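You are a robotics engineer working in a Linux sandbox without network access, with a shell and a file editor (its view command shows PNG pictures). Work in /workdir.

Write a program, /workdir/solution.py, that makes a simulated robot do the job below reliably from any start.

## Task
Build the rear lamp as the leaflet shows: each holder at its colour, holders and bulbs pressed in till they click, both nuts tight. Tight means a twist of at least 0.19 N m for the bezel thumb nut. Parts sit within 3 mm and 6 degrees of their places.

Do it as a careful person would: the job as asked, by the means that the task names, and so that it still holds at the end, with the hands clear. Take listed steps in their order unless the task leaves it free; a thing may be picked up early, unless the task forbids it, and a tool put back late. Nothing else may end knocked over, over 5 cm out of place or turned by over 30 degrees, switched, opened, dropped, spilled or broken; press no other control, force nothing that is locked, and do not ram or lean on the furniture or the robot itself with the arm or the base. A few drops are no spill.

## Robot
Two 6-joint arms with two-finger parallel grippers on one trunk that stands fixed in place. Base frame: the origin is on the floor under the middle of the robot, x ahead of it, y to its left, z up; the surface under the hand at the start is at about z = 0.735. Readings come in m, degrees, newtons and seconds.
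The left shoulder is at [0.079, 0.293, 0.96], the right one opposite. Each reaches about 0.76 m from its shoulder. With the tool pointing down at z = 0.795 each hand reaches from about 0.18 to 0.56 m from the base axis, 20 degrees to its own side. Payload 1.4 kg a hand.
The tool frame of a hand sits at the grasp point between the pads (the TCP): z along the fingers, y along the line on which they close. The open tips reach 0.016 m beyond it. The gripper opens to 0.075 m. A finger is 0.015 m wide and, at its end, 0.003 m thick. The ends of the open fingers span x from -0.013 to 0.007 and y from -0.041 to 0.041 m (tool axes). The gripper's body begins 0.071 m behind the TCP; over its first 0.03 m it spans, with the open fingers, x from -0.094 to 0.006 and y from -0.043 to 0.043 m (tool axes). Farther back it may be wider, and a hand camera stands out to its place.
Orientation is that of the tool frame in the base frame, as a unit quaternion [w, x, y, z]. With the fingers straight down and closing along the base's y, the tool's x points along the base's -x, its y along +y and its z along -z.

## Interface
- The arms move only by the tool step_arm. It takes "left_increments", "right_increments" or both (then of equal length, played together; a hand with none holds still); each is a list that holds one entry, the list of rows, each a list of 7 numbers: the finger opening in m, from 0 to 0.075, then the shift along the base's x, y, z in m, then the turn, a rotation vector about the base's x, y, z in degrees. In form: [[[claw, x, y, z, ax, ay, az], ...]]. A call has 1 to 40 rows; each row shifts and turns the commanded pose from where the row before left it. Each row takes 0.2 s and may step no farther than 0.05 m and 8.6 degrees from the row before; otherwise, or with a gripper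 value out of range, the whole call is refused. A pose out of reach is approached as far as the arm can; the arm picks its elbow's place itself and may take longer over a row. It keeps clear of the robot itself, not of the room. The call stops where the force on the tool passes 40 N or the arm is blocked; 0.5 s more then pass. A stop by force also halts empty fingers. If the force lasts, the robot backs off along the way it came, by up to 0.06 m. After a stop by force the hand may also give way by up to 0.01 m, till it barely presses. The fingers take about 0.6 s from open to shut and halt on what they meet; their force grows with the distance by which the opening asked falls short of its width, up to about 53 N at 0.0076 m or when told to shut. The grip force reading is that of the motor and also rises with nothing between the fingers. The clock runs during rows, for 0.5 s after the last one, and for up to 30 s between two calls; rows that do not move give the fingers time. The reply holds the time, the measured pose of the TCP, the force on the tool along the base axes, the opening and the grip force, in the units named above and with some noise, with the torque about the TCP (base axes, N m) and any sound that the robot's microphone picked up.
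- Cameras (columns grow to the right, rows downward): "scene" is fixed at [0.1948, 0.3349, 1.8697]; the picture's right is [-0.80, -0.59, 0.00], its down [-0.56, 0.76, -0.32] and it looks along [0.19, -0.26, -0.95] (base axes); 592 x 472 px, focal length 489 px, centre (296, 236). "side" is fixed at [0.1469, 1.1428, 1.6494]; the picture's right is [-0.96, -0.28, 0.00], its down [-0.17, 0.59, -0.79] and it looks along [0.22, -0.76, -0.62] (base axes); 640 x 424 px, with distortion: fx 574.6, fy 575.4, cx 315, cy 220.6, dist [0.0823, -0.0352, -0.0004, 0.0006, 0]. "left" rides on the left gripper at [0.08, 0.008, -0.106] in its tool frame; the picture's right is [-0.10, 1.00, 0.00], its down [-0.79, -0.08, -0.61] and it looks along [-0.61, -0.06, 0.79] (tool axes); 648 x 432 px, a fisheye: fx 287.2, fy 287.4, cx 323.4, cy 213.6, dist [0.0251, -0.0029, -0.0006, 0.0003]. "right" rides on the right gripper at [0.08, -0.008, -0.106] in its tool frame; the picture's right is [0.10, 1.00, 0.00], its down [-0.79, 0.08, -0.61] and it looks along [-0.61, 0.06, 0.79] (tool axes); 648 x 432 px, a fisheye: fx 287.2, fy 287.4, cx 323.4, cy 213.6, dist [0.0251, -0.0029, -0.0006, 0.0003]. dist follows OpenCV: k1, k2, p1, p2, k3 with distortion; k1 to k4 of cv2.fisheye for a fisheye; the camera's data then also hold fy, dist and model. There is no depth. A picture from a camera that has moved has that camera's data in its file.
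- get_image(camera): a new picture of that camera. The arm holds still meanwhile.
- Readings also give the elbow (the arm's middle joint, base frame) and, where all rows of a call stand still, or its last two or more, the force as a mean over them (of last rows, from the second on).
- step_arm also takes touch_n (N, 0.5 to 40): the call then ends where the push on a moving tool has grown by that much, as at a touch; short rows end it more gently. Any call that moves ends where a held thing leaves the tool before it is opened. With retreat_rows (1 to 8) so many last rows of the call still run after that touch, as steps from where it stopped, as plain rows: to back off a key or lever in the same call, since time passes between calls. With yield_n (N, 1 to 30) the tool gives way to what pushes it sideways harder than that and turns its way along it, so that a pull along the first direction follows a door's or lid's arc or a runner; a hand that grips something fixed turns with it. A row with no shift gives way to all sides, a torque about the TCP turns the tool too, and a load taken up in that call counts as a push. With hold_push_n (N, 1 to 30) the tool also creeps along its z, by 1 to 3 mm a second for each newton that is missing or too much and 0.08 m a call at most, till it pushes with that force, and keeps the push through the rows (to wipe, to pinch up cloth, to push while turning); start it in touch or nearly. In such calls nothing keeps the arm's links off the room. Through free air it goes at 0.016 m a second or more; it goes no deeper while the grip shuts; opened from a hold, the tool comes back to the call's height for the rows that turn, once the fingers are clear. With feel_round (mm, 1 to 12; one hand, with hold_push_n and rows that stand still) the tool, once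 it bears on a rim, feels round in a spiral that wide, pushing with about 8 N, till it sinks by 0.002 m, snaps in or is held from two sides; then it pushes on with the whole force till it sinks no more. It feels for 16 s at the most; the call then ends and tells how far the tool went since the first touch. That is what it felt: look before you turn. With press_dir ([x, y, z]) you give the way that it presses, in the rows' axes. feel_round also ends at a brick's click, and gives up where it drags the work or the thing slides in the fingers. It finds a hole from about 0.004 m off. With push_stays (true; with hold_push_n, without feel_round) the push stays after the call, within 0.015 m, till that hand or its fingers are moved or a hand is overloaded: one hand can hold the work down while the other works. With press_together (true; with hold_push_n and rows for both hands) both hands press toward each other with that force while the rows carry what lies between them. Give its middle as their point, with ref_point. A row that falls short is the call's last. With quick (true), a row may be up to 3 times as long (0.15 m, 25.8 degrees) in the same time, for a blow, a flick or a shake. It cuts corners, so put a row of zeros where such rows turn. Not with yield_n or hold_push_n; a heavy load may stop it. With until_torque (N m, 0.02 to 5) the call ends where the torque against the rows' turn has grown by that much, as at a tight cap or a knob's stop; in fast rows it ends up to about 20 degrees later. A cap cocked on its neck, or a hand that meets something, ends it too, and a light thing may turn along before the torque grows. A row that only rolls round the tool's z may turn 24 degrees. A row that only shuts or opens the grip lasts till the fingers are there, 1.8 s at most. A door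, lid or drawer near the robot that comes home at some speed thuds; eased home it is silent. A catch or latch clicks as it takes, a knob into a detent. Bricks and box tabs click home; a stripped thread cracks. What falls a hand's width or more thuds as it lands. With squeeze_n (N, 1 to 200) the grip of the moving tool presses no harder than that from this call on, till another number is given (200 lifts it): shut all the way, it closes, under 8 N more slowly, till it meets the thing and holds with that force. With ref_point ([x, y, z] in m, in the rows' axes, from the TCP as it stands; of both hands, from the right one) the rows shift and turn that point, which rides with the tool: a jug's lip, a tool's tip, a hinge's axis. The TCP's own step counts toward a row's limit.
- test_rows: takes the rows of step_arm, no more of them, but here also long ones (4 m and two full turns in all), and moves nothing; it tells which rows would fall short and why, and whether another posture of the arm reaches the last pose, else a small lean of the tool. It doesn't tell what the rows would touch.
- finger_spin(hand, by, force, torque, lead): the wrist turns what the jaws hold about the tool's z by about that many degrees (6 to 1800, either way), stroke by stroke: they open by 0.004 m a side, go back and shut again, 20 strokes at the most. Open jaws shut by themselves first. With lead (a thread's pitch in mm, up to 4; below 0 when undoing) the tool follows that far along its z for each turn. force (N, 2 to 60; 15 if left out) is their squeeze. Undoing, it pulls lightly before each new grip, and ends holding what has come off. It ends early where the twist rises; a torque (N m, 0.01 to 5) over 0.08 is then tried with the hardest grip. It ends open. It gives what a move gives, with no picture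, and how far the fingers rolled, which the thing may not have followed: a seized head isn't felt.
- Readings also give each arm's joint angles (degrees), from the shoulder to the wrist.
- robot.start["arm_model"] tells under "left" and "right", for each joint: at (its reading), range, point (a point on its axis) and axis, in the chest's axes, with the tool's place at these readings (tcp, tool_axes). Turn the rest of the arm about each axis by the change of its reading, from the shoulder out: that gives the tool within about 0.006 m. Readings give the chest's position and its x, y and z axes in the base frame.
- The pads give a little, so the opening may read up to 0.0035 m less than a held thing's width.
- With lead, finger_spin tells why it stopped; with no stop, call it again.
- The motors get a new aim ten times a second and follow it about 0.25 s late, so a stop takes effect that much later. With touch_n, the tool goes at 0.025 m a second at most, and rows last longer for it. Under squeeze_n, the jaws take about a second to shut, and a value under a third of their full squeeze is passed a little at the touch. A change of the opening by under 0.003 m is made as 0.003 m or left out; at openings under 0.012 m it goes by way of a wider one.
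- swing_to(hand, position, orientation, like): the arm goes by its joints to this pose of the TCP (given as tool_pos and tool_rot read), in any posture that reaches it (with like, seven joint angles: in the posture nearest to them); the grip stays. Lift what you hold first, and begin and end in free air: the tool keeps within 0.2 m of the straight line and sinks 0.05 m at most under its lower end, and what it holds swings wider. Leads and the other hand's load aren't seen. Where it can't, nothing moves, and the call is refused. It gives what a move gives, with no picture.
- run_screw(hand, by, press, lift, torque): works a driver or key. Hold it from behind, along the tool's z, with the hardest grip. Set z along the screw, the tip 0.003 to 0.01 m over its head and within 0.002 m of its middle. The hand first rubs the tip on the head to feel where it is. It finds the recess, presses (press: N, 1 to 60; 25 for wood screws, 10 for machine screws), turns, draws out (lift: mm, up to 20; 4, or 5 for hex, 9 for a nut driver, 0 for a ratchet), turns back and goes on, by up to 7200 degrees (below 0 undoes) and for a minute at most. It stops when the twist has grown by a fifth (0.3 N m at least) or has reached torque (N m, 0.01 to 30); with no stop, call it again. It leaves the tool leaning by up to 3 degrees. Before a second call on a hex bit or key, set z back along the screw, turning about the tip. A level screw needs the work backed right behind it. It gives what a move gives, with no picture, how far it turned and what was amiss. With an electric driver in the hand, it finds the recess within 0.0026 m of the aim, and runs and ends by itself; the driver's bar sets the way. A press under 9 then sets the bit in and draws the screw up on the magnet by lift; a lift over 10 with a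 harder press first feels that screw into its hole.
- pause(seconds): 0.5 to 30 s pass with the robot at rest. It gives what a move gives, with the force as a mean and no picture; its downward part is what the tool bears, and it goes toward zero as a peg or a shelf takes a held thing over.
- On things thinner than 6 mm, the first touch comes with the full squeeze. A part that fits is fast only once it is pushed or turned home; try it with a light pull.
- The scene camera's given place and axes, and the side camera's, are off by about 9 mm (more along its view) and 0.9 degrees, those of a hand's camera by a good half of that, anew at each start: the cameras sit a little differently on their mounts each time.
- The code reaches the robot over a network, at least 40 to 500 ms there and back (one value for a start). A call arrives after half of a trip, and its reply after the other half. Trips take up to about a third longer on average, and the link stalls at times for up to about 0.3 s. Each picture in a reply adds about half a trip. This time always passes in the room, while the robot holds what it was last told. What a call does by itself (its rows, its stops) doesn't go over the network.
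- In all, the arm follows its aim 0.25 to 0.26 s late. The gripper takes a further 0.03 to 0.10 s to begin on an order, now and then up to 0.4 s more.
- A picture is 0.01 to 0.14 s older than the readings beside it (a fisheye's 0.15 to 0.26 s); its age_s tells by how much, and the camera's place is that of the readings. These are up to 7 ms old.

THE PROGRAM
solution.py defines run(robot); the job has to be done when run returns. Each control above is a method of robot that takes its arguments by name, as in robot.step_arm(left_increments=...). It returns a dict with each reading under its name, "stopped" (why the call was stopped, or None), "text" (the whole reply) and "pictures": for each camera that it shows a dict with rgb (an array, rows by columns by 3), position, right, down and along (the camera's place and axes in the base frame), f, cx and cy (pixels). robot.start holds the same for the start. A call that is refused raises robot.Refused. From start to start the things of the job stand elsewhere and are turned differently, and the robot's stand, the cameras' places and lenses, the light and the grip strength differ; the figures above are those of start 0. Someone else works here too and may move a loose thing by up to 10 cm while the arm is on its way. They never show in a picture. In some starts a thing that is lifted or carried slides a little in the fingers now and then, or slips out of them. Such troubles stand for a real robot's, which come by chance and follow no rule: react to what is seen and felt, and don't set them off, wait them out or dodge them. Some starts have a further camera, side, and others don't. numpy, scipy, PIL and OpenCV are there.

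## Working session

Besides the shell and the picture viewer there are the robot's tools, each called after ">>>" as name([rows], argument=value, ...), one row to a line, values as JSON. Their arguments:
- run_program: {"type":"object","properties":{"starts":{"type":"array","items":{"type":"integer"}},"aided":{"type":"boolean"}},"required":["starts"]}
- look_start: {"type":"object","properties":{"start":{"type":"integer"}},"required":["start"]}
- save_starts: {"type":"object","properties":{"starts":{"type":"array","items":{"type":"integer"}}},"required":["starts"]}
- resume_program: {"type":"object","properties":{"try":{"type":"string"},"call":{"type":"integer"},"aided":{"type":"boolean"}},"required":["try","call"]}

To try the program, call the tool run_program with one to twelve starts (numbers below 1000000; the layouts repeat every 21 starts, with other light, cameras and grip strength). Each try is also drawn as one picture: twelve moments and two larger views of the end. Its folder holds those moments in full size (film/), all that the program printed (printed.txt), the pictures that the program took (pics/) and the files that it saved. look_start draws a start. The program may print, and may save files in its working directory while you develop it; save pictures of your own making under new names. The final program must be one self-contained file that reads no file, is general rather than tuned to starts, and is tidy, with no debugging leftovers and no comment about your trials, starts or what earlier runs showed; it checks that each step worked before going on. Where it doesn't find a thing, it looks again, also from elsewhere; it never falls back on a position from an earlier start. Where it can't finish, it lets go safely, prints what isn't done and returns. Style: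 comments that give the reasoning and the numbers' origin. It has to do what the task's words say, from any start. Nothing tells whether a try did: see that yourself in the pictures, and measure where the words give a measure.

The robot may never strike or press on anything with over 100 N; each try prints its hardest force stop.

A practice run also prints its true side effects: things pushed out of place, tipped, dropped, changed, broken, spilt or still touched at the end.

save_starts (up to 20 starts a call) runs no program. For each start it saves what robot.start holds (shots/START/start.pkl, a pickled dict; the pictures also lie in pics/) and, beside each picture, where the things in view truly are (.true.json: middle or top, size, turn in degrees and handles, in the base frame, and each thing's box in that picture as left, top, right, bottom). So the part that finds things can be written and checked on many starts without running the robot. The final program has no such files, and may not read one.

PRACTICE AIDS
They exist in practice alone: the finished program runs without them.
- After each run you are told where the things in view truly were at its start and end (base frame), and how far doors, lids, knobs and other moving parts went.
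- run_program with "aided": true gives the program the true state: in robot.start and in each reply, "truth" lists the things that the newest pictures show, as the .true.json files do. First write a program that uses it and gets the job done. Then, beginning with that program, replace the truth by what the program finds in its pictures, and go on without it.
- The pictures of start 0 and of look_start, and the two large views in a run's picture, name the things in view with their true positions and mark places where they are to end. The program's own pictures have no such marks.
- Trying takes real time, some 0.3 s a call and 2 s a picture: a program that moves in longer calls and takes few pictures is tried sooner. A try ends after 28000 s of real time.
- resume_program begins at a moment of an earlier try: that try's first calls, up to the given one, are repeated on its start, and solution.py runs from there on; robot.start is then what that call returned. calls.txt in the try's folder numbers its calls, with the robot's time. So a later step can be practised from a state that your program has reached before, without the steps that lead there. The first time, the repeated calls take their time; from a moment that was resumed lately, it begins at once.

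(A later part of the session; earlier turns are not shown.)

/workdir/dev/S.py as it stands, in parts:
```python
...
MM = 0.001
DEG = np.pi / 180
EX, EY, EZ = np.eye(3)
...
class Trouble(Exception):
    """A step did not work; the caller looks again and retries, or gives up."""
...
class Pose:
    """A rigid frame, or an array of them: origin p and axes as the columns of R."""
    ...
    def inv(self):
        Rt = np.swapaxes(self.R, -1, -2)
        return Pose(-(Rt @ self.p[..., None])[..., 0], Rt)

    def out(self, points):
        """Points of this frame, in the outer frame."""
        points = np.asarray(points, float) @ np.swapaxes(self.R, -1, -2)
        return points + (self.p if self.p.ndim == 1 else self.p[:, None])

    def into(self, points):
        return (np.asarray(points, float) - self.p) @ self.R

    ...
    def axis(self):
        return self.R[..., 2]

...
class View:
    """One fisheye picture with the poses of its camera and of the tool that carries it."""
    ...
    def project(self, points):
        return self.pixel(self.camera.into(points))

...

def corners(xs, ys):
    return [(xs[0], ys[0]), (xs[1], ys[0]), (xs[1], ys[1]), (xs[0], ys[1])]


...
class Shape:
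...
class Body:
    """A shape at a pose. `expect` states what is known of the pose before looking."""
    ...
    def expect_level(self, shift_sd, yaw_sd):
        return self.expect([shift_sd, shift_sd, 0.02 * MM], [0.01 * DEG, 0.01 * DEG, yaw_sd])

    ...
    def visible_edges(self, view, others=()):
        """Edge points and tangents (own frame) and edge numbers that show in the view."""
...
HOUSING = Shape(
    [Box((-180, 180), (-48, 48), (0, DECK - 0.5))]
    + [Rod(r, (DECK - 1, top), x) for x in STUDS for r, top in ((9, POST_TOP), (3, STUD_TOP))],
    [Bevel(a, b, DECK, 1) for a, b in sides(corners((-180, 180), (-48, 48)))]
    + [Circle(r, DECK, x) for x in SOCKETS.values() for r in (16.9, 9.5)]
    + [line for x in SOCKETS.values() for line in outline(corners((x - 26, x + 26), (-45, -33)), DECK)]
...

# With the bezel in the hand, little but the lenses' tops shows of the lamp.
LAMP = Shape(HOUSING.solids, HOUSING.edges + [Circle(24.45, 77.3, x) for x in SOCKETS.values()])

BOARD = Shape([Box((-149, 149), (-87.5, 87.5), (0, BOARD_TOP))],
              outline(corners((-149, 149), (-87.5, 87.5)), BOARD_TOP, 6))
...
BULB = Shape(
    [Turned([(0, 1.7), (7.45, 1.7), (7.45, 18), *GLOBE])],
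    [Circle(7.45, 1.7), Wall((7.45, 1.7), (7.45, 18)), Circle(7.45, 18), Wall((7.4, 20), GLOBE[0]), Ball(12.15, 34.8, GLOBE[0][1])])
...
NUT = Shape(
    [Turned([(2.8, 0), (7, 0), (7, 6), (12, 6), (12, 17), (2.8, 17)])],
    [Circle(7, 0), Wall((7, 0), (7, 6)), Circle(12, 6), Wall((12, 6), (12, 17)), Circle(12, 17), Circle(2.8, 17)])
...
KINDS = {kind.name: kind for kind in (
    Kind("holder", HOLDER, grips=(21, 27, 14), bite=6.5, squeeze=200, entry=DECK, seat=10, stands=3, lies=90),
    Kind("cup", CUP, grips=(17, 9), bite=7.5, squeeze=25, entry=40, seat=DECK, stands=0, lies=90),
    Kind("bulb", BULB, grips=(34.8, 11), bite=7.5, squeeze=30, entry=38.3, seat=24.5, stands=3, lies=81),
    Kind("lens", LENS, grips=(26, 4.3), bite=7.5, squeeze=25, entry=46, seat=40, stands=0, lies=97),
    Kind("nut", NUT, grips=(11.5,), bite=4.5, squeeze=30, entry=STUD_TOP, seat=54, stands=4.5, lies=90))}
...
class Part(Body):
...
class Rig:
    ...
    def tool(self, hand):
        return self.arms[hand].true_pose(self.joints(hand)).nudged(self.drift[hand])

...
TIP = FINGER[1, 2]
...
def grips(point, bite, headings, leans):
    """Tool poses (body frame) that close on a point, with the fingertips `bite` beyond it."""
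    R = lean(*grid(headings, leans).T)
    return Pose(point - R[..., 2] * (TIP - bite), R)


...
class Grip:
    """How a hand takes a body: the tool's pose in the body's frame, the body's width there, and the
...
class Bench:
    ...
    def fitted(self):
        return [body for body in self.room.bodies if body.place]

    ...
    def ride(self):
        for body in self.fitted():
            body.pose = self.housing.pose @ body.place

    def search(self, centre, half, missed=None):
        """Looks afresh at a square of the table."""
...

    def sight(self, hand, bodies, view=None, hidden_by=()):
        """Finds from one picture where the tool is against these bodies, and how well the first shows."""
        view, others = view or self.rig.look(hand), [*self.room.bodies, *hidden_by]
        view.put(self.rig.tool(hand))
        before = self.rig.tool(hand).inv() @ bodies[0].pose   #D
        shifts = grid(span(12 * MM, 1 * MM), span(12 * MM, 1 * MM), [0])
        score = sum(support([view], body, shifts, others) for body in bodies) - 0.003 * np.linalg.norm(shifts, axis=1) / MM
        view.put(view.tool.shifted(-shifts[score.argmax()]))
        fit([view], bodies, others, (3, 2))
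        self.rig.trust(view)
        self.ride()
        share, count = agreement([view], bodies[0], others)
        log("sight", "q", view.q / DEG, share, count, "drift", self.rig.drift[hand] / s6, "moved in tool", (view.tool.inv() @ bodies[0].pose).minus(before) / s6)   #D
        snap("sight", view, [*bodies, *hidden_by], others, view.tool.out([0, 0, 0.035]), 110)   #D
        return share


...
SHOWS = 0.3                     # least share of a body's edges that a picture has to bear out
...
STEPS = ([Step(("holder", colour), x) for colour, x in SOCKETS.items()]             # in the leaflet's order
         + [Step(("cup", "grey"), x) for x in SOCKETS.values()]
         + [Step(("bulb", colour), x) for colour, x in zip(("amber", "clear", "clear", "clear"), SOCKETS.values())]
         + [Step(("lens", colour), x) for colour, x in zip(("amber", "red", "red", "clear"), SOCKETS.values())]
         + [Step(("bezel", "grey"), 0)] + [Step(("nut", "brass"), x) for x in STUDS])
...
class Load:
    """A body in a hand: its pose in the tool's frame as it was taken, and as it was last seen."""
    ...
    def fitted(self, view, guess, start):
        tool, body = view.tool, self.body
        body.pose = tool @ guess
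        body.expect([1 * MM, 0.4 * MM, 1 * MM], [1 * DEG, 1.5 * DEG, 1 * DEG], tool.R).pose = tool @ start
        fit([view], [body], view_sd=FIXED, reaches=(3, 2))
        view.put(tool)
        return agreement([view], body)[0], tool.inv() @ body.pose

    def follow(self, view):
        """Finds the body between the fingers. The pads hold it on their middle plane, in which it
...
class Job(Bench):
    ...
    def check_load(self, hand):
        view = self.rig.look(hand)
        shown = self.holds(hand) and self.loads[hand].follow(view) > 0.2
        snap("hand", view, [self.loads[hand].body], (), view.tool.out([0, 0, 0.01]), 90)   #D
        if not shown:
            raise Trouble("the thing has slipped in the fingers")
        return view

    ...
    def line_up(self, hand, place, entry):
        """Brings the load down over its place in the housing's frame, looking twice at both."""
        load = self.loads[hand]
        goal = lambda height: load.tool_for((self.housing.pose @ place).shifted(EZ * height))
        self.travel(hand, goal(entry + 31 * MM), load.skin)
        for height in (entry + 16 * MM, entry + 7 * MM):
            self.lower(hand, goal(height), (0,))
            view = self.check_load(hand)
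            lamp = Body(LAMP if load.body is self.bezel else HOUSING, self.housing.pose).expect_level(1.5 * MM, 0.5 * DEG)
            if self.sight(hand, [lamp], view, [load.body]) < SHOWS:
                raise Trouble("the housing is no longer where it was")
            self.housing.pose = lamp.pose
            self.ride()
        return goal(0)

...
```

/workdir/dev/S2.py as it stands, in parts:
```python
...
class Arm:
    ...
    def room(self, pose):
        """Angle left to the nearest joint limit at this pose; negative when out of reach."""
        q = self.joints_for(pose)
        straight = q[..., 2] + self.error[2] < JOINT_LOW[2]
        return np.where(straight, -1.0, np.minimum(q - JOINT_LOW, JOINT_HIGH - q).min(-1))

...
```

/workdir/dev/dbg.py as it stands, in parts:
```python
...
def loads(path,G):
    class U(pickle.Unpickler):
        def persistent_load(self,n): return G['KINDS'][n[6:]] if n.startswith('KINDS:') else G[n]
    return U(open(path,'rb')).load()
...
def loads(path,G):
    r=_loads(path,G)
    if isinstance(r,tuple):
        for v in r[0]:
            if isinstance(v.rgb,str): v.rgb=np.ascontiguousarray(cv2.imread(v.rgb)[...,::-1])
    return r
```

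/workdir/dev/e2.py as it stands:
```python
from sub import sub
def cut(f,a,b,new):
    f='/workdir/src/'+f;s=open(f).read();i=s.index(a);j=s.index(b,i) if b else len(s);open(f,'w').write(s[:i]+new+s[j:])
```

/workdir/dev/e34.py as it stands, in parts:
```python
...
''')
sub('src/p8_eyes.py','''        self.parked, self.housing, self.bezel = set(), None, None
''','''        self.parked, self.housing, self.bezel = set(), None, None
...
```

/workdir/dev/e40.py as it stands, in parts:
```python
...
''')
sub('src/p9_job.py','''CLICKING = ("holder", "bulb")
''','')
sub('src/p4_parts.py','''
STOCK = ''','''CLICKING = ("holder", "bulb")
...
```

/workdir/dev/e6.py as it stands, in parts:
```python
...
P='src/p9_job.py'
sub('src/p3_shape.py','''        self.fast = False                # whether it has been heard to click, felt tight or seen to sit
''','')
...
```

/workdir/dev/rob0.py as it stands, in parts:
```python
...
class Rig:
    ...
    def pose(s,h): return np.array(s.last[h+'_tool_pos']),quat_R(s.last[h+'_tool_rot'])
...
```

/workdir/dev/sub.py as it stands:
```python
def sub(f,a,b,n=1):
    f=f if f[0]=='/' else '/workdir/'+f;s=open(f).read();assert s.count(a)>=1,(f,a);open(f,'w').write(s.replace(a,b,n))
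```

```bash
cd /workdir && ls runs/034_start215/pics | wc -l; ls runs/034_start215/pics | tail -4; grep -c get_image runs/034_start215/calls.txt; for s in 215 216 219; do echo == $s; awk '/checkpoint 12/{f=1} f' runs/034_start$s/out.txt | grep -E "checkpoint|TROUBLE|in hand|sight q|SEAT" | head -44 | grep -A1 -E "checkpoint|TROUBLE|in hand|SEAT" | grep -v "^--" | sed -E 's/ +/ /g' | cut -c1-175 | tail -26; done
```

```text
1348
992_right.json
992_right.png
994_right.json
994_right.png
670
== 215
[1029] sight q [-44.39 18.54 119.18 23.37 -13.04 -29.79] 0.69 169 drift [ 0.03 -0.05 0.32 0.14 -0.02 0.04] moved in tool [ 0.01 -0.55 0.3 0.31 -0.13 0.2 ]
[1031] in hand 0.64 [-0.54 0.13 -0.56 -0.49 -1.11 0.23] TRUE d [-1.8 3.1 0.6] tilt 1 mine 0.5
[1031] sight q [-44.35 20.4 120.2 20.75 -13.02 -30.08] 0.74 167 drift [-0.06 -0.06 0.29 0.08 0.07 0.01] moved in tool [ 0.25 0.31 0.19 -0.04 0.11 -0.01]
[1039] SEAT ('lens', 'red') -34 1 [-0.79 0.6 0.08 0.28 0.23 -0.01] 0.64
[1040] checkpoint 14 ('lens', 'red') t=1957.9 real=2576 cpu=171 rss=348
[1051] sight q [25.27 65.84 43.43 42.86 13.19 18.16] 0.70 117 drift [ 0.95 -0.39 0.14 -0.07 -0.06 -0.05] moved in tool [-0.92 1.81 -0.69 -1.36 -0.82 1.17]
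[1063] in hand 0.79 [ 0.27 0.12 -1.03 -0.05 -0.25 0.05] TRUE d [-6.7 7.8 -0.4] tilt 12 mine 11.5
[1066] in hand 0.72 [ 0.5 0.28 -1.46 -0.08 0.2 0.09] TRUE d [-0.9 3. -0.3] tilt 0 mine 0.3
[1066] sight q [-41.39 33.12 102.95 35. -44.55 -76.17] 0.46 76 drift [-0.46 0.07 -0.13 -0.12 -0.04 0.02] moved in tool [-0.05 0.98 -0.63 0.16 -0.03 -0.02]
[1068] in hand 0.52 [ 0.47 0.19 -1.47 -0.11 -0.07 0.11] TRUE d [-2.4 2.4 -0.7] tilt 1 mine 0.7
[1068] sight q [-41.22 34.96 102.89 34.42 -44.75 -76.82] 0.29 78 drift [-1.27 -1.39 1.77 -0.15 0.04 0.11] moved in tool [ 4.89 0.34 -2.55 0.37 0.06 0.33]
[1068] TROUBLE the housing is no longer where it was
[1091] SEAT ('lens', 'amber') -102 6 [ 0.67 -0.07 0.05 0.08 0. -0.01] 0.71
[1091] SEAT ('lens', 'red') -34 6 [ 0.14 0.02 -11.74 0.22 -0.55 0.01] 0.18
[1091] TROUBLE a lens does not sit right
[1106] SEAT ('lens', 'amber') -102 6 [ 0.59 0.1 0.03 0.19 0.17 -0.16] 0.75
[1136] checkpoint 13 ('lens', 'red') t=2155.4 real=2767 cpu=180 rss=348
[1196] sight q [ 33.41 24.44 115.95 42.38 -0.19 65.37] 0.76 114 drift [-0.56 -0.21 -0.17 -0.02 0.02 -0. ] moved in tool [-0.59 -0.84 -0.43 -0.37 -0.42 -0.07]
[1208] in hand 0.71 [-0.7 -0.11 -0.27 0.06 -0.72 0. ] TRUE d [-5.6 5.3 -0.9] tilt 0 mine 0.9
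[1211] in hand 0.63 [-1.27 -0. -0.63 -0.2 -2.05 0. ] TRUE d [-1.5 5.8 0.2] tilt 1 mine 1.1
[1211] sight q [-40.01 25.21 106.2 51.59 -1.95 98.04] 0.80 162 drift [-0.22 0.71 0.09 0.01 0.08 0.04] moved in tool [ 1.23 -1.44 0.18 -0.02 -0. 0.35]
[1213] in hand 0.43 [-1.26 -0.06 0.04 -0.48 -1.47 -0.01] TRUE d [-1.8 6.4 4.1] tilt 4 mine 2.7
[1213] sight q [-39.17 25.53 107.72 49.45 -4.66 97.08] 0.75 155 drift [-0.17 0.17 0.02 0.02 0.05 0.03] moved in tool [-0.15 -0.27 0.1 -0.1 0.05 0.08]
[1216] TROUBLE a move was stopped (stopped in row 2 (left hand): the force on the tool passed its limit at 42 N (the readings are from after the stop); the commanded pose is n
[1239] SEAT ('lens', 'amber') -102 6 [ 0.64 0.05 0.01 0.02 0.09 -0.06] 0.69
[1260] checkpoint 13 ('lens', 'red') t=2439.4 real=3133 cpu=194 rss=348
== 216
[990] in hand 0.70 [-0.75 -0.04 0.69 0.15 -0.61 -0.15] TRUE d [ 7.6 3. -1.1] tilt 1 mine 0.3
[993] in hand 0.65 [-0.57 -0.08 0.64 0.07 -0.19 -0.07] TRUE d [8.8 3.9 0.5] tilt 1 mine 0.6
[993] sight q [-33.89 25.57 113.63 36.35 -44.13 -85.08] 0.50 99 drift [-0.86 -0.76 0.21 -0.43 -0.08 0.04] moved in tool [ 3.19 0.53 -2.14 0.49 0.37 -0.02]
[995] in hand 0.53 [-0.56 0.06 0.49 0.1 -0.1 -0.1 ] TRUE d [7.9 2.2 0.4] tilt 1 mine 0.8
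[995] sight q [-33.42 27.32 113.07 35.63 -44.04 -85.7 ] 0.34 80 drift [-1.21 -0.39 -0.11 -0.06 0.05 -0.03] moved in tool [ 0.16 2.78 -1.4 -0.26 -0.32 0.04]
[1081] TROUBLE the red lens does not go in
[1104] SEAT ('lens', 'amber') -102 6 [ 0.05 0.45 -6.9 0.75 -1.18 0.78] 0.19
[1104] TROUBLE a lens does not sit right
[1147] checkpoint 12 ('lens', 'amber') t=1803.8 real=2569 cpu=161 rss=349
[1449] sight q [-21.49 16.53 120.1 43.12 -14.58 85.28] 0.75 115 drift [-0.93 0.54 -0.48 0.01 0.06 -0.11] moved in tool [ 0.16 -0.71 -0.27 0.48 -0.83 -0.14]
[1458] in hand 0.68 [ 0.07 -0.21 -0.28 0.17 -0.27 0. ] TRUE d [8.5 4.7 0.1] tilt 15 mine 14.2
[1461] in hand 0.77 [ 0.07 -0.3 -0.43 0.32 -0.2 -0. ] TRUE d [ 8.8 4.4 -0.1] tilt 1 mine 0.6
[1461] sight q [-32.08 17.4 119.46 41.08 0.91 91.85] 0.81 117 drift [ 0.06 0.26 0.15 -0.01 0.05 0.01] moved in tool [ 0.79 -0.12 0.44 -0.11 -0.06 0.12]
[1463] in hand 0.76 [ 0.23 -0.26 -0.52 0.25 0.13 -0. ] TRUE d [8.5 4.4 0.4] tilt 1 mine 0.3
[1463] sight q [-31.95 19.17 120.48 38.76 0.85 91.82] 0.79 119 drift [-0.17 0.01 0.21 -0.02 0.07 -0.02] moved in tool [-0.29 -0.7 0. 0.03 0. -0.1 ]
[1471] SEAT ('lens', 'amber') -102 1 [-0.58 0.64 0.95 0.32 0.3 0.01] 0.79
[1472] checkpoint 13 ('lens', 'red') t=2384.1 real=3198 cpu=211 rss=473
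[1483] sight q [23.33 65.17 41.2 48.71 11.56 22.84] 0.82 116 drift [ 0.67 -1.48 -0.53 -0.01 -0.02 -0.13] moved in tool [-0.97 2.03 -0.15 -0.03 0.21 -0.03]
[1495] in hand 0.73 [ 0.15 -0.09 0.03 0.33 0.17 -0.16] TRUE d [ 8.3 3.7 -1.1] tilt 1 mine 1.1
[1498] in hand 0.76 [-0.04 -0.07 -0.01 0.15 -0.26 -0.07] TRUE d [7.4 3.4 0.8] tilt 1 mine 1.1
[1498] sight q [-43.24 27.22 104.63 48.13 -25.38 -92.43] 0.64 116 drift [-0.49 -0.32 0.17 -0.02 0.08 -0.01] moved in tool [ 1.59 0.06 -0.86 0.04 0.04 -0.01]
[1500] in hand 0.77 [-0.05 -0.06 0.05 0.12 -0.22 -0.06] TRUE d [8.1 3.2 1. ] tilt 0 mine 0.3
[1500] sight q [-43.25 28.14 105.21 46.02 -24.83 -92.31] 0.74 103 drift [-0.25 0.03 0.09 -0.07 0.08 -0.02] moved in tool [ 0.01 0.41 0.14 0.05 -0.01 -0.04]
[1508] SEAT ('lens', 'red') -34 1 [-0.92 0.74 0.06 1.17 0.73 0.01] 0.51
[1509] checkpoint 14 ('lens', 'red') t=2434.2 real=3268 cpu=213 rss=473
[1520] sight q [ 3.14 27.4 110.75 40.27 1.14 23.31] 0.81 113 drift [ 0.08 -0.22 -0.36 -0.02 -0.01 0. ] moved in tool [-0.15 0.59 -0.2 -0.46 0.13 -0.02]
== 219
[979] in hand 0.70 [-0.11 0.12 -0.45 -0.09 -0.6 0.11] TRUE d [ 9.5 -0.7 0.6] tilt 1 mine 0.3
[979] sight q [-31.06 18.79 127.23 13.84 -47.38 -64.39] 0.77 84 drift [0.27 0.27 0.21 0.13 0.09 0.02] moved in tool [-1.47 -0.34 1.09 -0.12 -0.21 0.2 ]
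[981] in hand 0.58 [ 0.15 -0.04 -0.92 -0.15 -0.84 0.18] TRUE d [ 9.4 -1.6 1.2] tilt 2 mine 0.8
[981] sight q [-30.94 21.46 127.97 10.3 -48.07 -64.85] 0.44 97 drift [-0.27 -0.08 1.32 0.19 0.08 -0.03] moved in tool [ 0.86 0.67 0.31 -0.11 -0.13 -0.04]
[996] SEAT ('lens', 'red') -34 1 [-0.64 0.09 1.91 0.28 0.06 0.02] 0.71
[997] checkpoint 14 ('lens', 'red') t=1755.0 real=2509 cpu=147 rss=354
[1008] sight q [25.21 65.1 44.37 32.97 -2.85 -3.27] 0.84 118 drift [ 1.09 -1.64 -0.01 0.07 -0.13 -0.07] moved in tool [-0.02 2.78 -0.26 -0.44 0.4 0.12]
[1021] in hand 0.80 [ 0.02 -0.13 -0.67 0.08 0.02 -0.06] TRUE d [ 9.3 -0.2 -0.3] tilt 1 mine 0.9
[1024] in hand 0.84 [ 0.13 -0.25 -0.93 0.32 0.13 -0.23] TRUE d [ 9.4 -0.6 0.3] tilt 0 mine 0.3
[1024] sight q [-44.99 36.08 91.57 50.27 -36.13 -89.27] 0.65 107 drift [-0.41 -0.02 0.01 -0.06 0.03 -0.01] moved in tool [ 0.93 0.85 -0.57 -0.07 0.12 -0.06]
[1026] in hand 0.84 [ 0.38 -0.16 -1.19 -0.11 0.43 0.08] TRUE d [ 9.1 -1.1 -0. ] tilt 0 mine 0.4
[1026] sight q [-44.75 37.87 92. 48.05 -36.2 -89.27] 0.71 116 drift [-0.2 0.02 0.19 -0.15 -0.04 0.01] moved in tool [-0. 0.08 0.11 0.09 0. -0.01]
[1036] SEAT ('lens', 'red') 34 1 [ 0.25 -0.34 -0.37 -1.13 -0.2 -0.07] 0.85
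[1037] checkpoint 15 ('lens', 'clear') t=1818.0 real=2591 cpu=150 rss=354
[1048] sight q [ 0.54 65.96 39.26 52.85 -2.29 -3.76] 0.87 117 drift [-0.63 -0.59 0.58 0. 0.05 -0.03] moved in tool [-0.59 2.43 -0.05 -0.37 -0.26 -0.08]
[1058] in hand 0.38 [-0.54 0.09 0.38 -0.56 -1.11 0.2 ] TRUE d [ 9.2 -0.1 2.7] tilt 1 mine 0.9
[1061] in hand 0.80 [ 0.32 0.06 -0.95 -0.01 0.51 0. ] TRUE d [10.5 0.2 1.3] tilt 1 mine 0.4
[1061] sight q [-56.84 45.77 71.99 50.85 -18.42 -60.21] 0.69 74 drift [-0.74 -0.07 -0.32 -0.12 -0.12 0.03] moved in tool [ 0.48 1.19 -1.04 0.06 0.06 -0.13]
[1063] in hand 0.78 [ 0.39 0.03 -1.21 0.02 0.8 -0.01] TRUE d [9.8 0.3 1.2] tilt 1 mine 0.3
[1063] sight q [-56.17 46.9 73.09 49.04 -18.82 -60.72] 0.79 55 drift [-0.51 -0.12 -0.25 -0.16 -0.13 0.03] moved in tool [ 0.91 0.99 0.01 -0.15 0.04 -0.04]
[1143] TROUBLE the clear lens does not go in
[1166] SEAT ('lens', 'amber') -102 6 [ 0.42 0.23 -0.04 0.07 -0. -0.1 ] 0.81
[1166] SEAT ('lens', 'red') -34 6 [-0.7 -0.06 -0.26 -0.02 0.31 -0.11] 0.72
[1166] SEAT ('lens', 'red') 34 6 [ 0.04 0.23 -12.22 0.57 -0.04 0.17] 0.22
[1166] TROUBLE a lens does not sit right
[1181] SEAT ('lens', 'amber') -102 6 [ 0.35 0.3 -0.02 0.12 -0.04 -0.16] 0.80
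```

```bash
cd /workdir/dev && cat > e42.py <<'EOF'
from e2 import *
sub('src/p3_shape.py','''def corners(xs, ys):''','''class Moved:
    """An edge of another shape, at that shape's pose."""

    def __init__(self, edge, pose):
        self.edge, self.pose = edge, pose

    def seen_from(self, eye):
        points, tangents = self.edge.seen_from(self.pose.into(eye))
        return self.pose.out(points), tangents @ self.pose.R.T


def corners(xs, ys):''')
cut('p4_parts.py','# With the bezel in the hand','BOARD = Shape','')
sub('src/p8_eyes.py','''    def sight(self, hand''','''    def sight_lamp(self, hand, view, hidden_by=()):
        """As sight, for the housing and what is in it, which hides more and more of the housing."""
        edges = [Moved(edge, body.place) for body in self.fitted() if body.shape not in (BULB, NUT) for edge in body.shape.edges]
        lamp = Body(Shape(HOUSING.solids, HOUSING.edges + edges, HOUSING.holes), self.housing.pose).expect_level(1.5 * MM, 0.5 * DEG)
        share = self.sight(hand, [lamp], view, hidden_by)
        self.housing.pose = lamp.pose
        self.ride()
        return share

    def sight(self, hand''')
sub('src/p9_job.py','''            view = self.check_load(hand)
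            lamp = Body(LAMP if load.body is self.bezel else HOUSING, self.housing.pose).expect_level(1.5 * MM, 0.5 * DEG)
            if self.sight(hand, [lamp], view, [load.body]) < SHOWS:
                raise Trouble("the housing is no longer where it was")
            self.housing.pose = lamp.pose
            self.ride()
''','''            if self.sight_lamp(hand, self.check_load(hand), [load.body]) < SHOWS:
                raise Trouble("the housing is no longer where it was")
''')
EOF
python3 e42.py; python3 build.py; cat > a6.py <<'EOF'
import S,dbg,sys,cv2,json,copy,re,glob
from S import *
def pic(run,n,hand):
    d=json.load(open(f'/workdir/runs/{run}/pics/{n:03d}_{hand}.json'));d['rgb']=np.ascontiguousarray(cv2.imread(f'/workdir/runs/{run}/pics/{n:03d}_{hand}.png')[...,::-1]);return d
import os
def cases(run):
    L=open(f'/workdir/runs/{run}/out.txt').read().split('\n');ck=None;out=[]
    for a,b in zip(L,L[1:]):
        m=re.match(r'\[(\d+)\] checkpoint (\d+)',a)
        if m: ck=(int(m[1]),int(m[2]))
        if 'TROUBLE' in a: ck=None
        if ck and 'in hand' in a and 'sight q' in b and a.split()[0]==b.split()[0]:
            t=re.search(r'TRUE d \[(.*?)\]',a)
            out.append((ck,int(a.split()[0][1:-1])))
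    return out
for run in sys.argv[2:]:
  for (ck,si),n in cases('034_start'+run):
    step=STEPS[si]
    if step.sort[0] not in sys.argv[1]: continue
    R='034_start'+run;hand='left' if os.path.exists(f'/workdir/runs/{R}/pics/{n:03d}_left.png') else 'right';res=[]
    for new in (0,1):
        job=dbg.loads(f'/workdir/runs/{R}/ck/{ck}.pkl',vars(S));rig=job.rig
        k=KINDS[step.sort[0]];v=View(pic(R,n,hand),rig.arms[hand],rig.mount[hand],k.width-1*MM)
        rig.drift[hand]=np.zeros(6);rig.joints=lambda h:v.q
        part=Part(step.sort,Pose(v.tool.out([0,0,TIP-k.bite])-EZ*k.grips[0]))
        load=Load(part,Grip(hand,part.pose.inv()@v.tool,k.width,0),v.tool.inv()@part.pose,0);load.follow(v);s=load.follow(v)
        if new: sh=job.sight_lamp(hand,v,[part])
        else: sh=job.sight(hand,[job.housing.expect_level(1.5*MM,.5*DEG)],v,[part])
        rel=job.housing.pose.into((v.tool@load.held).p)/MM-[step.x,0,0]
        res.append(f'{sh:.2f} {rel.round(1)}')
    print(run,n,step.sort[0],step.x,'tilt %.0f'%(np.arccos(-v.tool.axis[2])/DEG),'hand %.2f'%s,' old',res[0],' new',res[1],flush=True)
EOF
python3 a6.py lens 215 216 219 214 2>&1 | sed -E 's/ +/ /g'
```

```text
Traceback (most recent call last):
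 File "/workdir/dev/a6.py", line 23, in <module>
 k=KINDS[step.sort[0]];v=View(pic(R,n,hand),rig.arms[hand],rig.mount[hand],k.width-1*MM)
 ~~~^^^^^^^^^^
 File "/workdir/dev/a6.py", line 4, in pic
 d=json.load(open(f'/workdir/runs/{run}/pics/{n:03d}_{hand}.json'));d['rgb']=np.ascontiguousarray(cv2.imread(f'/workdir/runs/{run}/pics/{n:03d}_{hand}.png')[...,::-1]);return d
 ~~~~^^^^^^^^^^^^^^^^^^^^^^^^^^^^^^^^^^^^^^^^^^^^^^^^^
FileNotFoundError: [Errno 2] No such file or directory: '/workdir/runs/034_start215/pics/993_right.json'
```

```bash
cd /workdir && ls runs/034_start215/pics | grep -E "^(9[89][0-9]|00[0-9]).*png" | tr '\n' ' '; grep get_image runs/034_start215/calls.txt | awk '{print $1}' | grep -E "^(9[89][0-9]|[0-9])$" | tr '\n' ' '; cat runs/034_start215/pics/992_right.json | head -c 600; grep -n "def " dev/prep.py
```

```text
000_left.png 000_right.png 000_scene.png 000_side.png 006_left.png 008_left.png 981_right.png 989_right.png 992_right.png 994_right.png 5 7 9 980 982 990 993 995 {"position": [0.3591, -0.143, 0.9387], "right": [-0.5869, -0.808, -0.0512], "down": [-0.6523, 0.4345, 0.621], "along": [-0.4795, 0.3979, -0.7821], "f": 287.2, "cx": 323.4, "cy": 213.6, "fy": 287.4, "dist": [0.0251, -0.0029, -0.0006, 0.0003], "model": "fisheye", "age_s": 0.155}3:def load(s):
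```

```bash
cd /workdir/dev && sed -i 's/{n:03d}/{n-1:03d}/g' a6.py && python3 a6.py lens 215 216 219 214 218 2>&1 | sed -E 's/ +/ /g'
```

```text
215 993 lens -102 tilt 1 hand 0.23 old 0.71 [202.6 0.7 64. ] new 0.69 [202.7 0.6 63.6]
215 995 lens -102 tilt 1 hand 0.16 old 0.71 [203. -0.3 51.5] new 0.77 [203.2 -0.4 51.2]
215 1029 lens -34 tilt 25 hand 0.23 old 0.79 [114.4 -12. 63.8] new 0.69 [114.5 -11.9 63.8]
Traceback (most recent call last):
 File "/workdir/dev/a6.py", line 23, in <module>
 k=KINDS[step.sort[0]];v=View(pic(R,n,hand),rig.arms[hand],rig.mount[hand],k.width-1*MM)
 ~~~^^^^^^^^^^
 File "/workdir/dev/a6.py", line 4, in pic
 d=json.load(open(f'/workdir/runs/{run}/pics/{n-1:03d}_{hand}.json'));d['rgb']=np.ascontiguousarray(cv2.imread(f'/workdir/runs/{run}/pics/{n-1:03d}_{hand}.png')[...,::-1]);return d
 ~~~~^^^^^^^^^^^^^^^^^^^^^^^^^^^^^^^^^^^^^^^^^^^^^^^^^^^
FileNotFoundError: [Errno 2] No such file or directory: '/workdir/runs/034_start215/pics/1030_right.json'
```

```bash
cd /workdir/dev && python3 - <<'EOF'
s=open('a6.py').read()
a=s.index('def pic');b=s.index('import os')
s=s[:a]+'''def picfile(run,n):
    calls=[int(l.split()[0]) for l in open(f'/workdir/runs/{run}/calls.txt') if 'get_image' in l]
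    F=sorted((f for f in glob.glob(f'/workdir/runs/{run}/pics/*.png') if '/000_' not in f),key=lambda f:int(f.split('/')[-1].split('_')[0]))
    return F[calls.index(n)][:-4]
def pic(run,n,hand=None):
    f=picfile(run,n);d=json.load(open(f+'.json'));d['rgb']=np.ascontiguousarray(cv2.imread(f+'.png')[...,::-1]);return d
'''+s[b:]
s=s.replace("hand='left' if os.path.exists(f'/workdir/runs/{R}/pics/{n-1:03d}_left.png') else 'right'","hand=picfile(R,n).split('_')[-1]")
s=s.replace("for run in sys.argv[2:]:","for run in sys.argv[2:] if __name__=='__main__' else ():")
open('a6.py','w').write(s)
EOF
python3 a6.py lens 215 216 219 214 218 2>&1 | sed -E 's/ +/ /g'
```

```text
215 993 lens -102 tilt 10 hand 0.70 old 0.82 [-1.1 1.2 62.7] new 0.80 [-1. 1. 63.3]
215 995 lens -102 tilt 11 hand 0.77 old 0.85 [-0.4 0.5 54. ] new 0.79 [-0.4 0.3 54.5]
215 1029 lens -34 tilt 25 hand 0.70 old 0.72 [ 1.9 0.1 66.2] new 0.55 [ 2.2 0. 65.9]
215 1031 lens -34 tilt 25 hand 0.61 old 0.73 [ 1.2 0.2 52.8] new 0.68 [ 1.8 -0.2 52.4]
215 1066 lens 34 tilt 45 hand 0.67 old 0.50 [ 0.5 -2.4 61.3] new 0.50 [ 1.4 -0.7 61.9]
215 1068 lens 34 tilt 45 hand 0.42 old 0.39 [ 6.4 -7. 48.6] new 0.48 [ 3.2 -3.3 47. ]
215 1211 lens -34 tilt 2 hand 0.65 old 0.80 [-2.4 -1.9 75.5] new 0.78 [-1.9 -1.9 76.1]
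215 1213 lens -34 tilt 4 hand 0.59 old 0.77 [-3. -4.1 73.1] new 0.78 [-2.5 -4. 73.9]
215 1285 lens -34 tilt 2 hand 0.62 old 0.80 [-0.1 4.4 76.4] new 0.68 [-0.1 3.8 76.6]
215 1354 lens -34 tilt 3 hand 0.52 old 0.68 [ 1.7 5.2 77.6] new 0.71 [ 1.9 5. 78.3]
215 1356 lens -34 tilt 4 hand 0.56 old 0.65 [ 1.4 5.4 75.8] new 0.65 [ 1.7 5. 76.4]
215 1428 lens -34 tilt 1 hand 0.60 old 0.73 [-0.3 -1.9 75.3] new 0.70 [-0.3 -2.6 75.5]
215 1430 lens -34 tilt 2 hand 0.21 old 0.74 [ 0.1 -9.6 66.5] new 0.70 [ 0.5 -10.1 66.6]
215 1503 lens -34 tilt 2 hand 0.65 old 0.77 [-6.2 -8.5 72.2] new 0.73 [-5.9 -8.8 72.5]
215 1505 lens -34 tilt 2 hand 0.63 old 0.77 [-7.1 -9.9 70.9] new 0.73 [ -6.9 -10.1 71.2]
215 1581 lens -34 tilt 1 hand 0.34 old 0.76 [-2.5 1.4 70.1] new 0.68 [-2.5 1.1 70.3]
215 1655 lens -34 tilt 5 hand 0.61 old 0.82 [-1.2 1.7 60. ] new 0.72 [-0.3 1.7 60.4]
215 1657 lens -34 tilt 5 hand 0.55 old 0.86 [ 0.5 -0.1 54.5] new 0.75 [ 1.3 0. 54.9]
215 1691 lens 34 tilt 1 hand 0.84 old 0.69 [-3.6 -0.9 57.4] new 0.67 [-3. -0.9 57.7]
215 1693 lens 34 tilt 1 hand 0.80 old 0.68 [ 1.8 0.3 57.2] new 0.67 [ 2.3 0.3 57.5]
215 1772 lens 102 tilt 1 hand 0.89 old 0.69 [-2.2 -1.2 60.2] new 0.57 [-1.9 -0.9 59.7]
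215 1774 lens 102 tilt 1 hand 0.89 old 0.67 [-1.7 -0.6 52.4] new 0.58 [-1.5 -0.4 51.8]
216 954 lens -102 tilt 16 hand 0.74 old 0.83 [-1.8 -0.9 51.3] new 0.82 [-1.7 -0.9 51.9]
216 956 lens -102 tilt 16 hand 0.76 old 0.84 [ 0.8 -0.9 50.7] new 0.82 [ 1. -1. 51.3]
216 993 lens -34 tilt 45 hand 0.48 old 0.51 [ 1.6 -6.9 61.7] new 0.49 [ 2.5 -4.5 61.9]
216 995 lens -34 tilt 45 hand 0.52 old 0.31 [-0.9 -4.9 54.1] new 0.55 [-0.1 -1. 54.2]
216 1461 lens -102 tilt 1 hand 0.83 old 0.80 [ 0.5 1.1 64.4] new 0.64 [ 1.6 0.6 64.6]
216 1463 lens -102 tilt 0 hand 0.74 old 0.79 [-0.4 -0.3 52. ] new 0.51 [ 1.1 -1. 52. ]
216 1498 lens -34 tilt 26 hand 0.71 old 0.64 [-0.5 -5.7 62.1] new 0.68 [ 1.3 -5.6 62. ]
216 1500 lens -34 tilt 25 hand 0.77 old 0.63 [ 1.4 -2.7 53.2] new 0.66 [ 3. -2.7 53. ]
216 1535 lens 34 tilt 0 hand 0.80 old 0.66 [ 1.7 1.8 60.9] new 0.62 [ 1.6 1.8 60.9]
216 1537 lens 34 tilt 0 hand 0.76 old 0.66 [-0.3 -0.3 52.8] new 0.64 [ 0. -0.3 52.7]
216 1571 lens 102 tilt 1 hand 0.86 old 0.13 [ 4.4 -25.2 55. ] new 0.11 [ 5.3 -14. 56.4]
216 1682 lens 102 tilt 1 hand 0.82 old 0.71 [-1. -0.5 60.1] new 0.69 [-1.3 -0.5 60.3]
216 1684 lens 102 tilt 1 hand 0.82 old 0.78 [-0.4 0.6 52.2] new 0.75 [-1.2 0.7 52.7]
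219 942 lens -102 tilt 19 hand 0.75 old 0.70 [ 1. -0.1 65.1] new 0.77 [ 1. 0.3 66. ]
219 944 lens -102 tilt 19 hand 0.77 old 0.66 [-0.5 -2.2 51.3] new 0.77 [-0.7 -1.7 52.4]
219 979 lens -34 tilt 49 hand 0.68 old 0.73 [-2.4 -0.1 66.1] new 0.70 [-1.6 -0.6 66.1]
219 981 lens -34 tilt 50 hand 0.54 old 0.75 [-1.4 0.1 52.4] new 0.69 [-1.2 -0. 52.3]
219 1024 lens 34 tilt 35 hand 0.82 old 0.67 [-1.1 -3.3 64.9] new 0.56 [-1. -2.9 65. ]
219 1026 lens 34 tilt 35 hand 0.77 old 0.71 [-0. -0.1 51.2] new 0.63 [ 0.1 0.8 51.2]
219 1061 lens 102 tilt 19 hand 0.87 old 0.76 [ 3.4 0.5 68. ] new 0.72 [ 3.1 0.1 68.3]
219 1063 lens 102 tilt 19 hand 0.72 old 0.73 [ 1.3 0.6 55.2] new 0.62 [ 0.9 3.5 54.9]
214 1523 lens -102 tilt 16 hand 0.66 old 0.88 [ 0.5 1.1 59.9] new 0.87 [ 0.4 1.1 60.3]
214 1525 lens -102 tilt 16 hand 0.61 old 0.86 [-2.2 -2.1 50.5] new 0.84 [-2.4 -2. 51. ]
214 1556 lens -34 tilt 11 hand 0.82 old 0.86 [-2.8 -3.3 64.6] new 0.77 [-2.8 -3.4 64.7]
214 1558 lens -34 tilt 11 hand 0.84 old 0.85 [ 0.8 -3.3 56.2] new 0.71 [ 0.8 -3.5 56.3]
214 1592 lens 34 tilt 35 hand 0.78 old 0.66 [-1.4 2.4 65.1] new 0.64 [-1.3 2.3 64.8]
214 1594 lens 34 tilt 35 hand 0.49 old 0.74 [-0.9 -0.1 50.9] new 0.69 [-0.7 -0.1 50.7]
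214 1630 lens 102 tilt 45 hand 0.68 old 0.64 [ 0.2 1.4 61.1] new 0.63 [-1.3 2.2 61.6]
214 1632 lens 102 tilt 46 hand 0.61 old 0.73 [-1.3 0.5 51.6] new 0.61 [-1.2 1.3 51.7]
218 1165 lens -102 tilt 29 hand 0.77 old 0.67 [ 1.6 0.8 62.2] new 0.66 [ 1.1 0.9 62. ]
218 1167 lens -102 tilt 29 hand 0.68 old 0.72 [ 1.8 1.2 50.6] new 0.68 [ 1.4 1.3 50.5]
218 1215 lens -34 tilt 1 hand 0.74 old 0.77 [-1.5 1.2 63.4] new 0.73 [-2.1 1.2 63.6]
218 1217 lens -34 tilt 1 hand 0.66 old 0.81 [ 1.4 -0.7 53.3] new 0.78 [ 0.7 -1. 53.5]
218 1251 lens 34 tilt 4 hand 0.47 old 0.94 [-2.2 0.4 59.4] new 0.68 [-2.2 -0.2 59.2]
218 1253 lens 34 tilt 3 hand 0.82 old 0.92 [ 2. -0.9 54. ] new 0.74 [ 2. -1.4 54. ]
218 1289 lens 102 tilt 0 hand 0.43 old 0.68 [ 0.1 0.5 64.1] new 0.67 [-0.1 0.6 63.6]
218 1291 lens 102 tilt 0 hand 0.82 old 0.74 [-0.5 -0.5 52.9] new 0.68 [-0.8 -0.6 52.8]
```

```bash
cd /workdir/dev && cat > a7.py <<'EOF'
from a6 import *
ims=[]
for a in sys.argv[1:]:
    run,n=a.split('/');n=int(n);R='034_start'+run
    (ck,si),=[c for c,m in cases(R) if m==n];step=STEPS[si];hand=picfile(R,n).split('_')[-1]
    job=dbg.loads(f'/workdir/runs/{R}/ck/{ck}.pkl',vars(S));rig=job.rig
    k=KINDS[step.sort[0]];v=View(pic(R,n,hand),rig.arms[hand],rig.mount[hand],k.width-1*MM)
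    rig.drift[hand]=np.zeros(6);rig.joints=lambda h:v.q
    part=Part(step.sort,Pose(v.tool.out([0,0,TIP-k.bite])-EZ*k.grips[0]))
    load=Load(part,Grip(hand,part.pose.inv()@v.tool,k.width,0),v.tool.inv()@part.pose,0);load.follow(v);s=load.follow(v)
    r0=job.housing.pose.into((v.tool@load.held).p)/MM-[step.x,0,0]
    job.sight_lamp(hand,v,[part]);part.pose=v.tool@load.held
    print(a,'before sight',r0.round(1),'after',(job.housing.pose.into(part.pose.p)/MM-[step.x,0,0]).round(1))
    half=130;kk=1.9;im=(255*(v.rgb/255)**0.7).astype(np.uint8);o=np.round(v.project(v.tool.out([0,0,.02]))-half).astype(int);im=cv2.warpAffine(im,np.float32([[1,0,-o[0]],[0,1,-o[1]]]),(2*half,2*half))
    im=cv2.resize(im,None,fx=kk,fy=kk,interpolation=cv2.INTER_CUBIC)
    for b in [job.housing,*job.fitted(),part]:
        l,t,_=b.visible_edges(v,job.room.bodies+[part])
        for u in (v.project(b.pose.out(l))-o+0.5)*kk-0.5: cv2.circle(im,(int(u[0]*8),int(u[1]*8)),7,(0,255,0) if b is part else (255,0,255),-1,cv2.LINE_AA,3)
    ims.append(im)
while len(ims)%3: ims.append(ims[0]*0)
cv2.imwrite('/workdir/tmp/m.png',np.vstack([np.hstack(ims[i:i+3]) for i in range(0,len(ims),3)])[...,::-1])
EOF
python3 a7.py 215/1066 215/1068 216/993 216/995 219/1063 216/1571
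```

```text
215/1066 before sight [ 0.6 -1.  61.6] after [ 1.4 -0.7 61.9]
215/1068 before sight [ 2.1 -2.4 47.1] after [ 3.2 -3.3 47. ]
216/993 before sight [-0.9 -4.2 61.4] after [ 2.5 -4.5 61.9]
216/995 before sight [-1.6  0.7 53.8] after [-0.1 -1.  54.2]
219/1063 before sight [ 0.6  3.7 54.9] after [ 0.9  3.5 54.9]
216/1571 before sight [  6.6 -15.9  56.4] after [  5.3 -14.   56.4]
```

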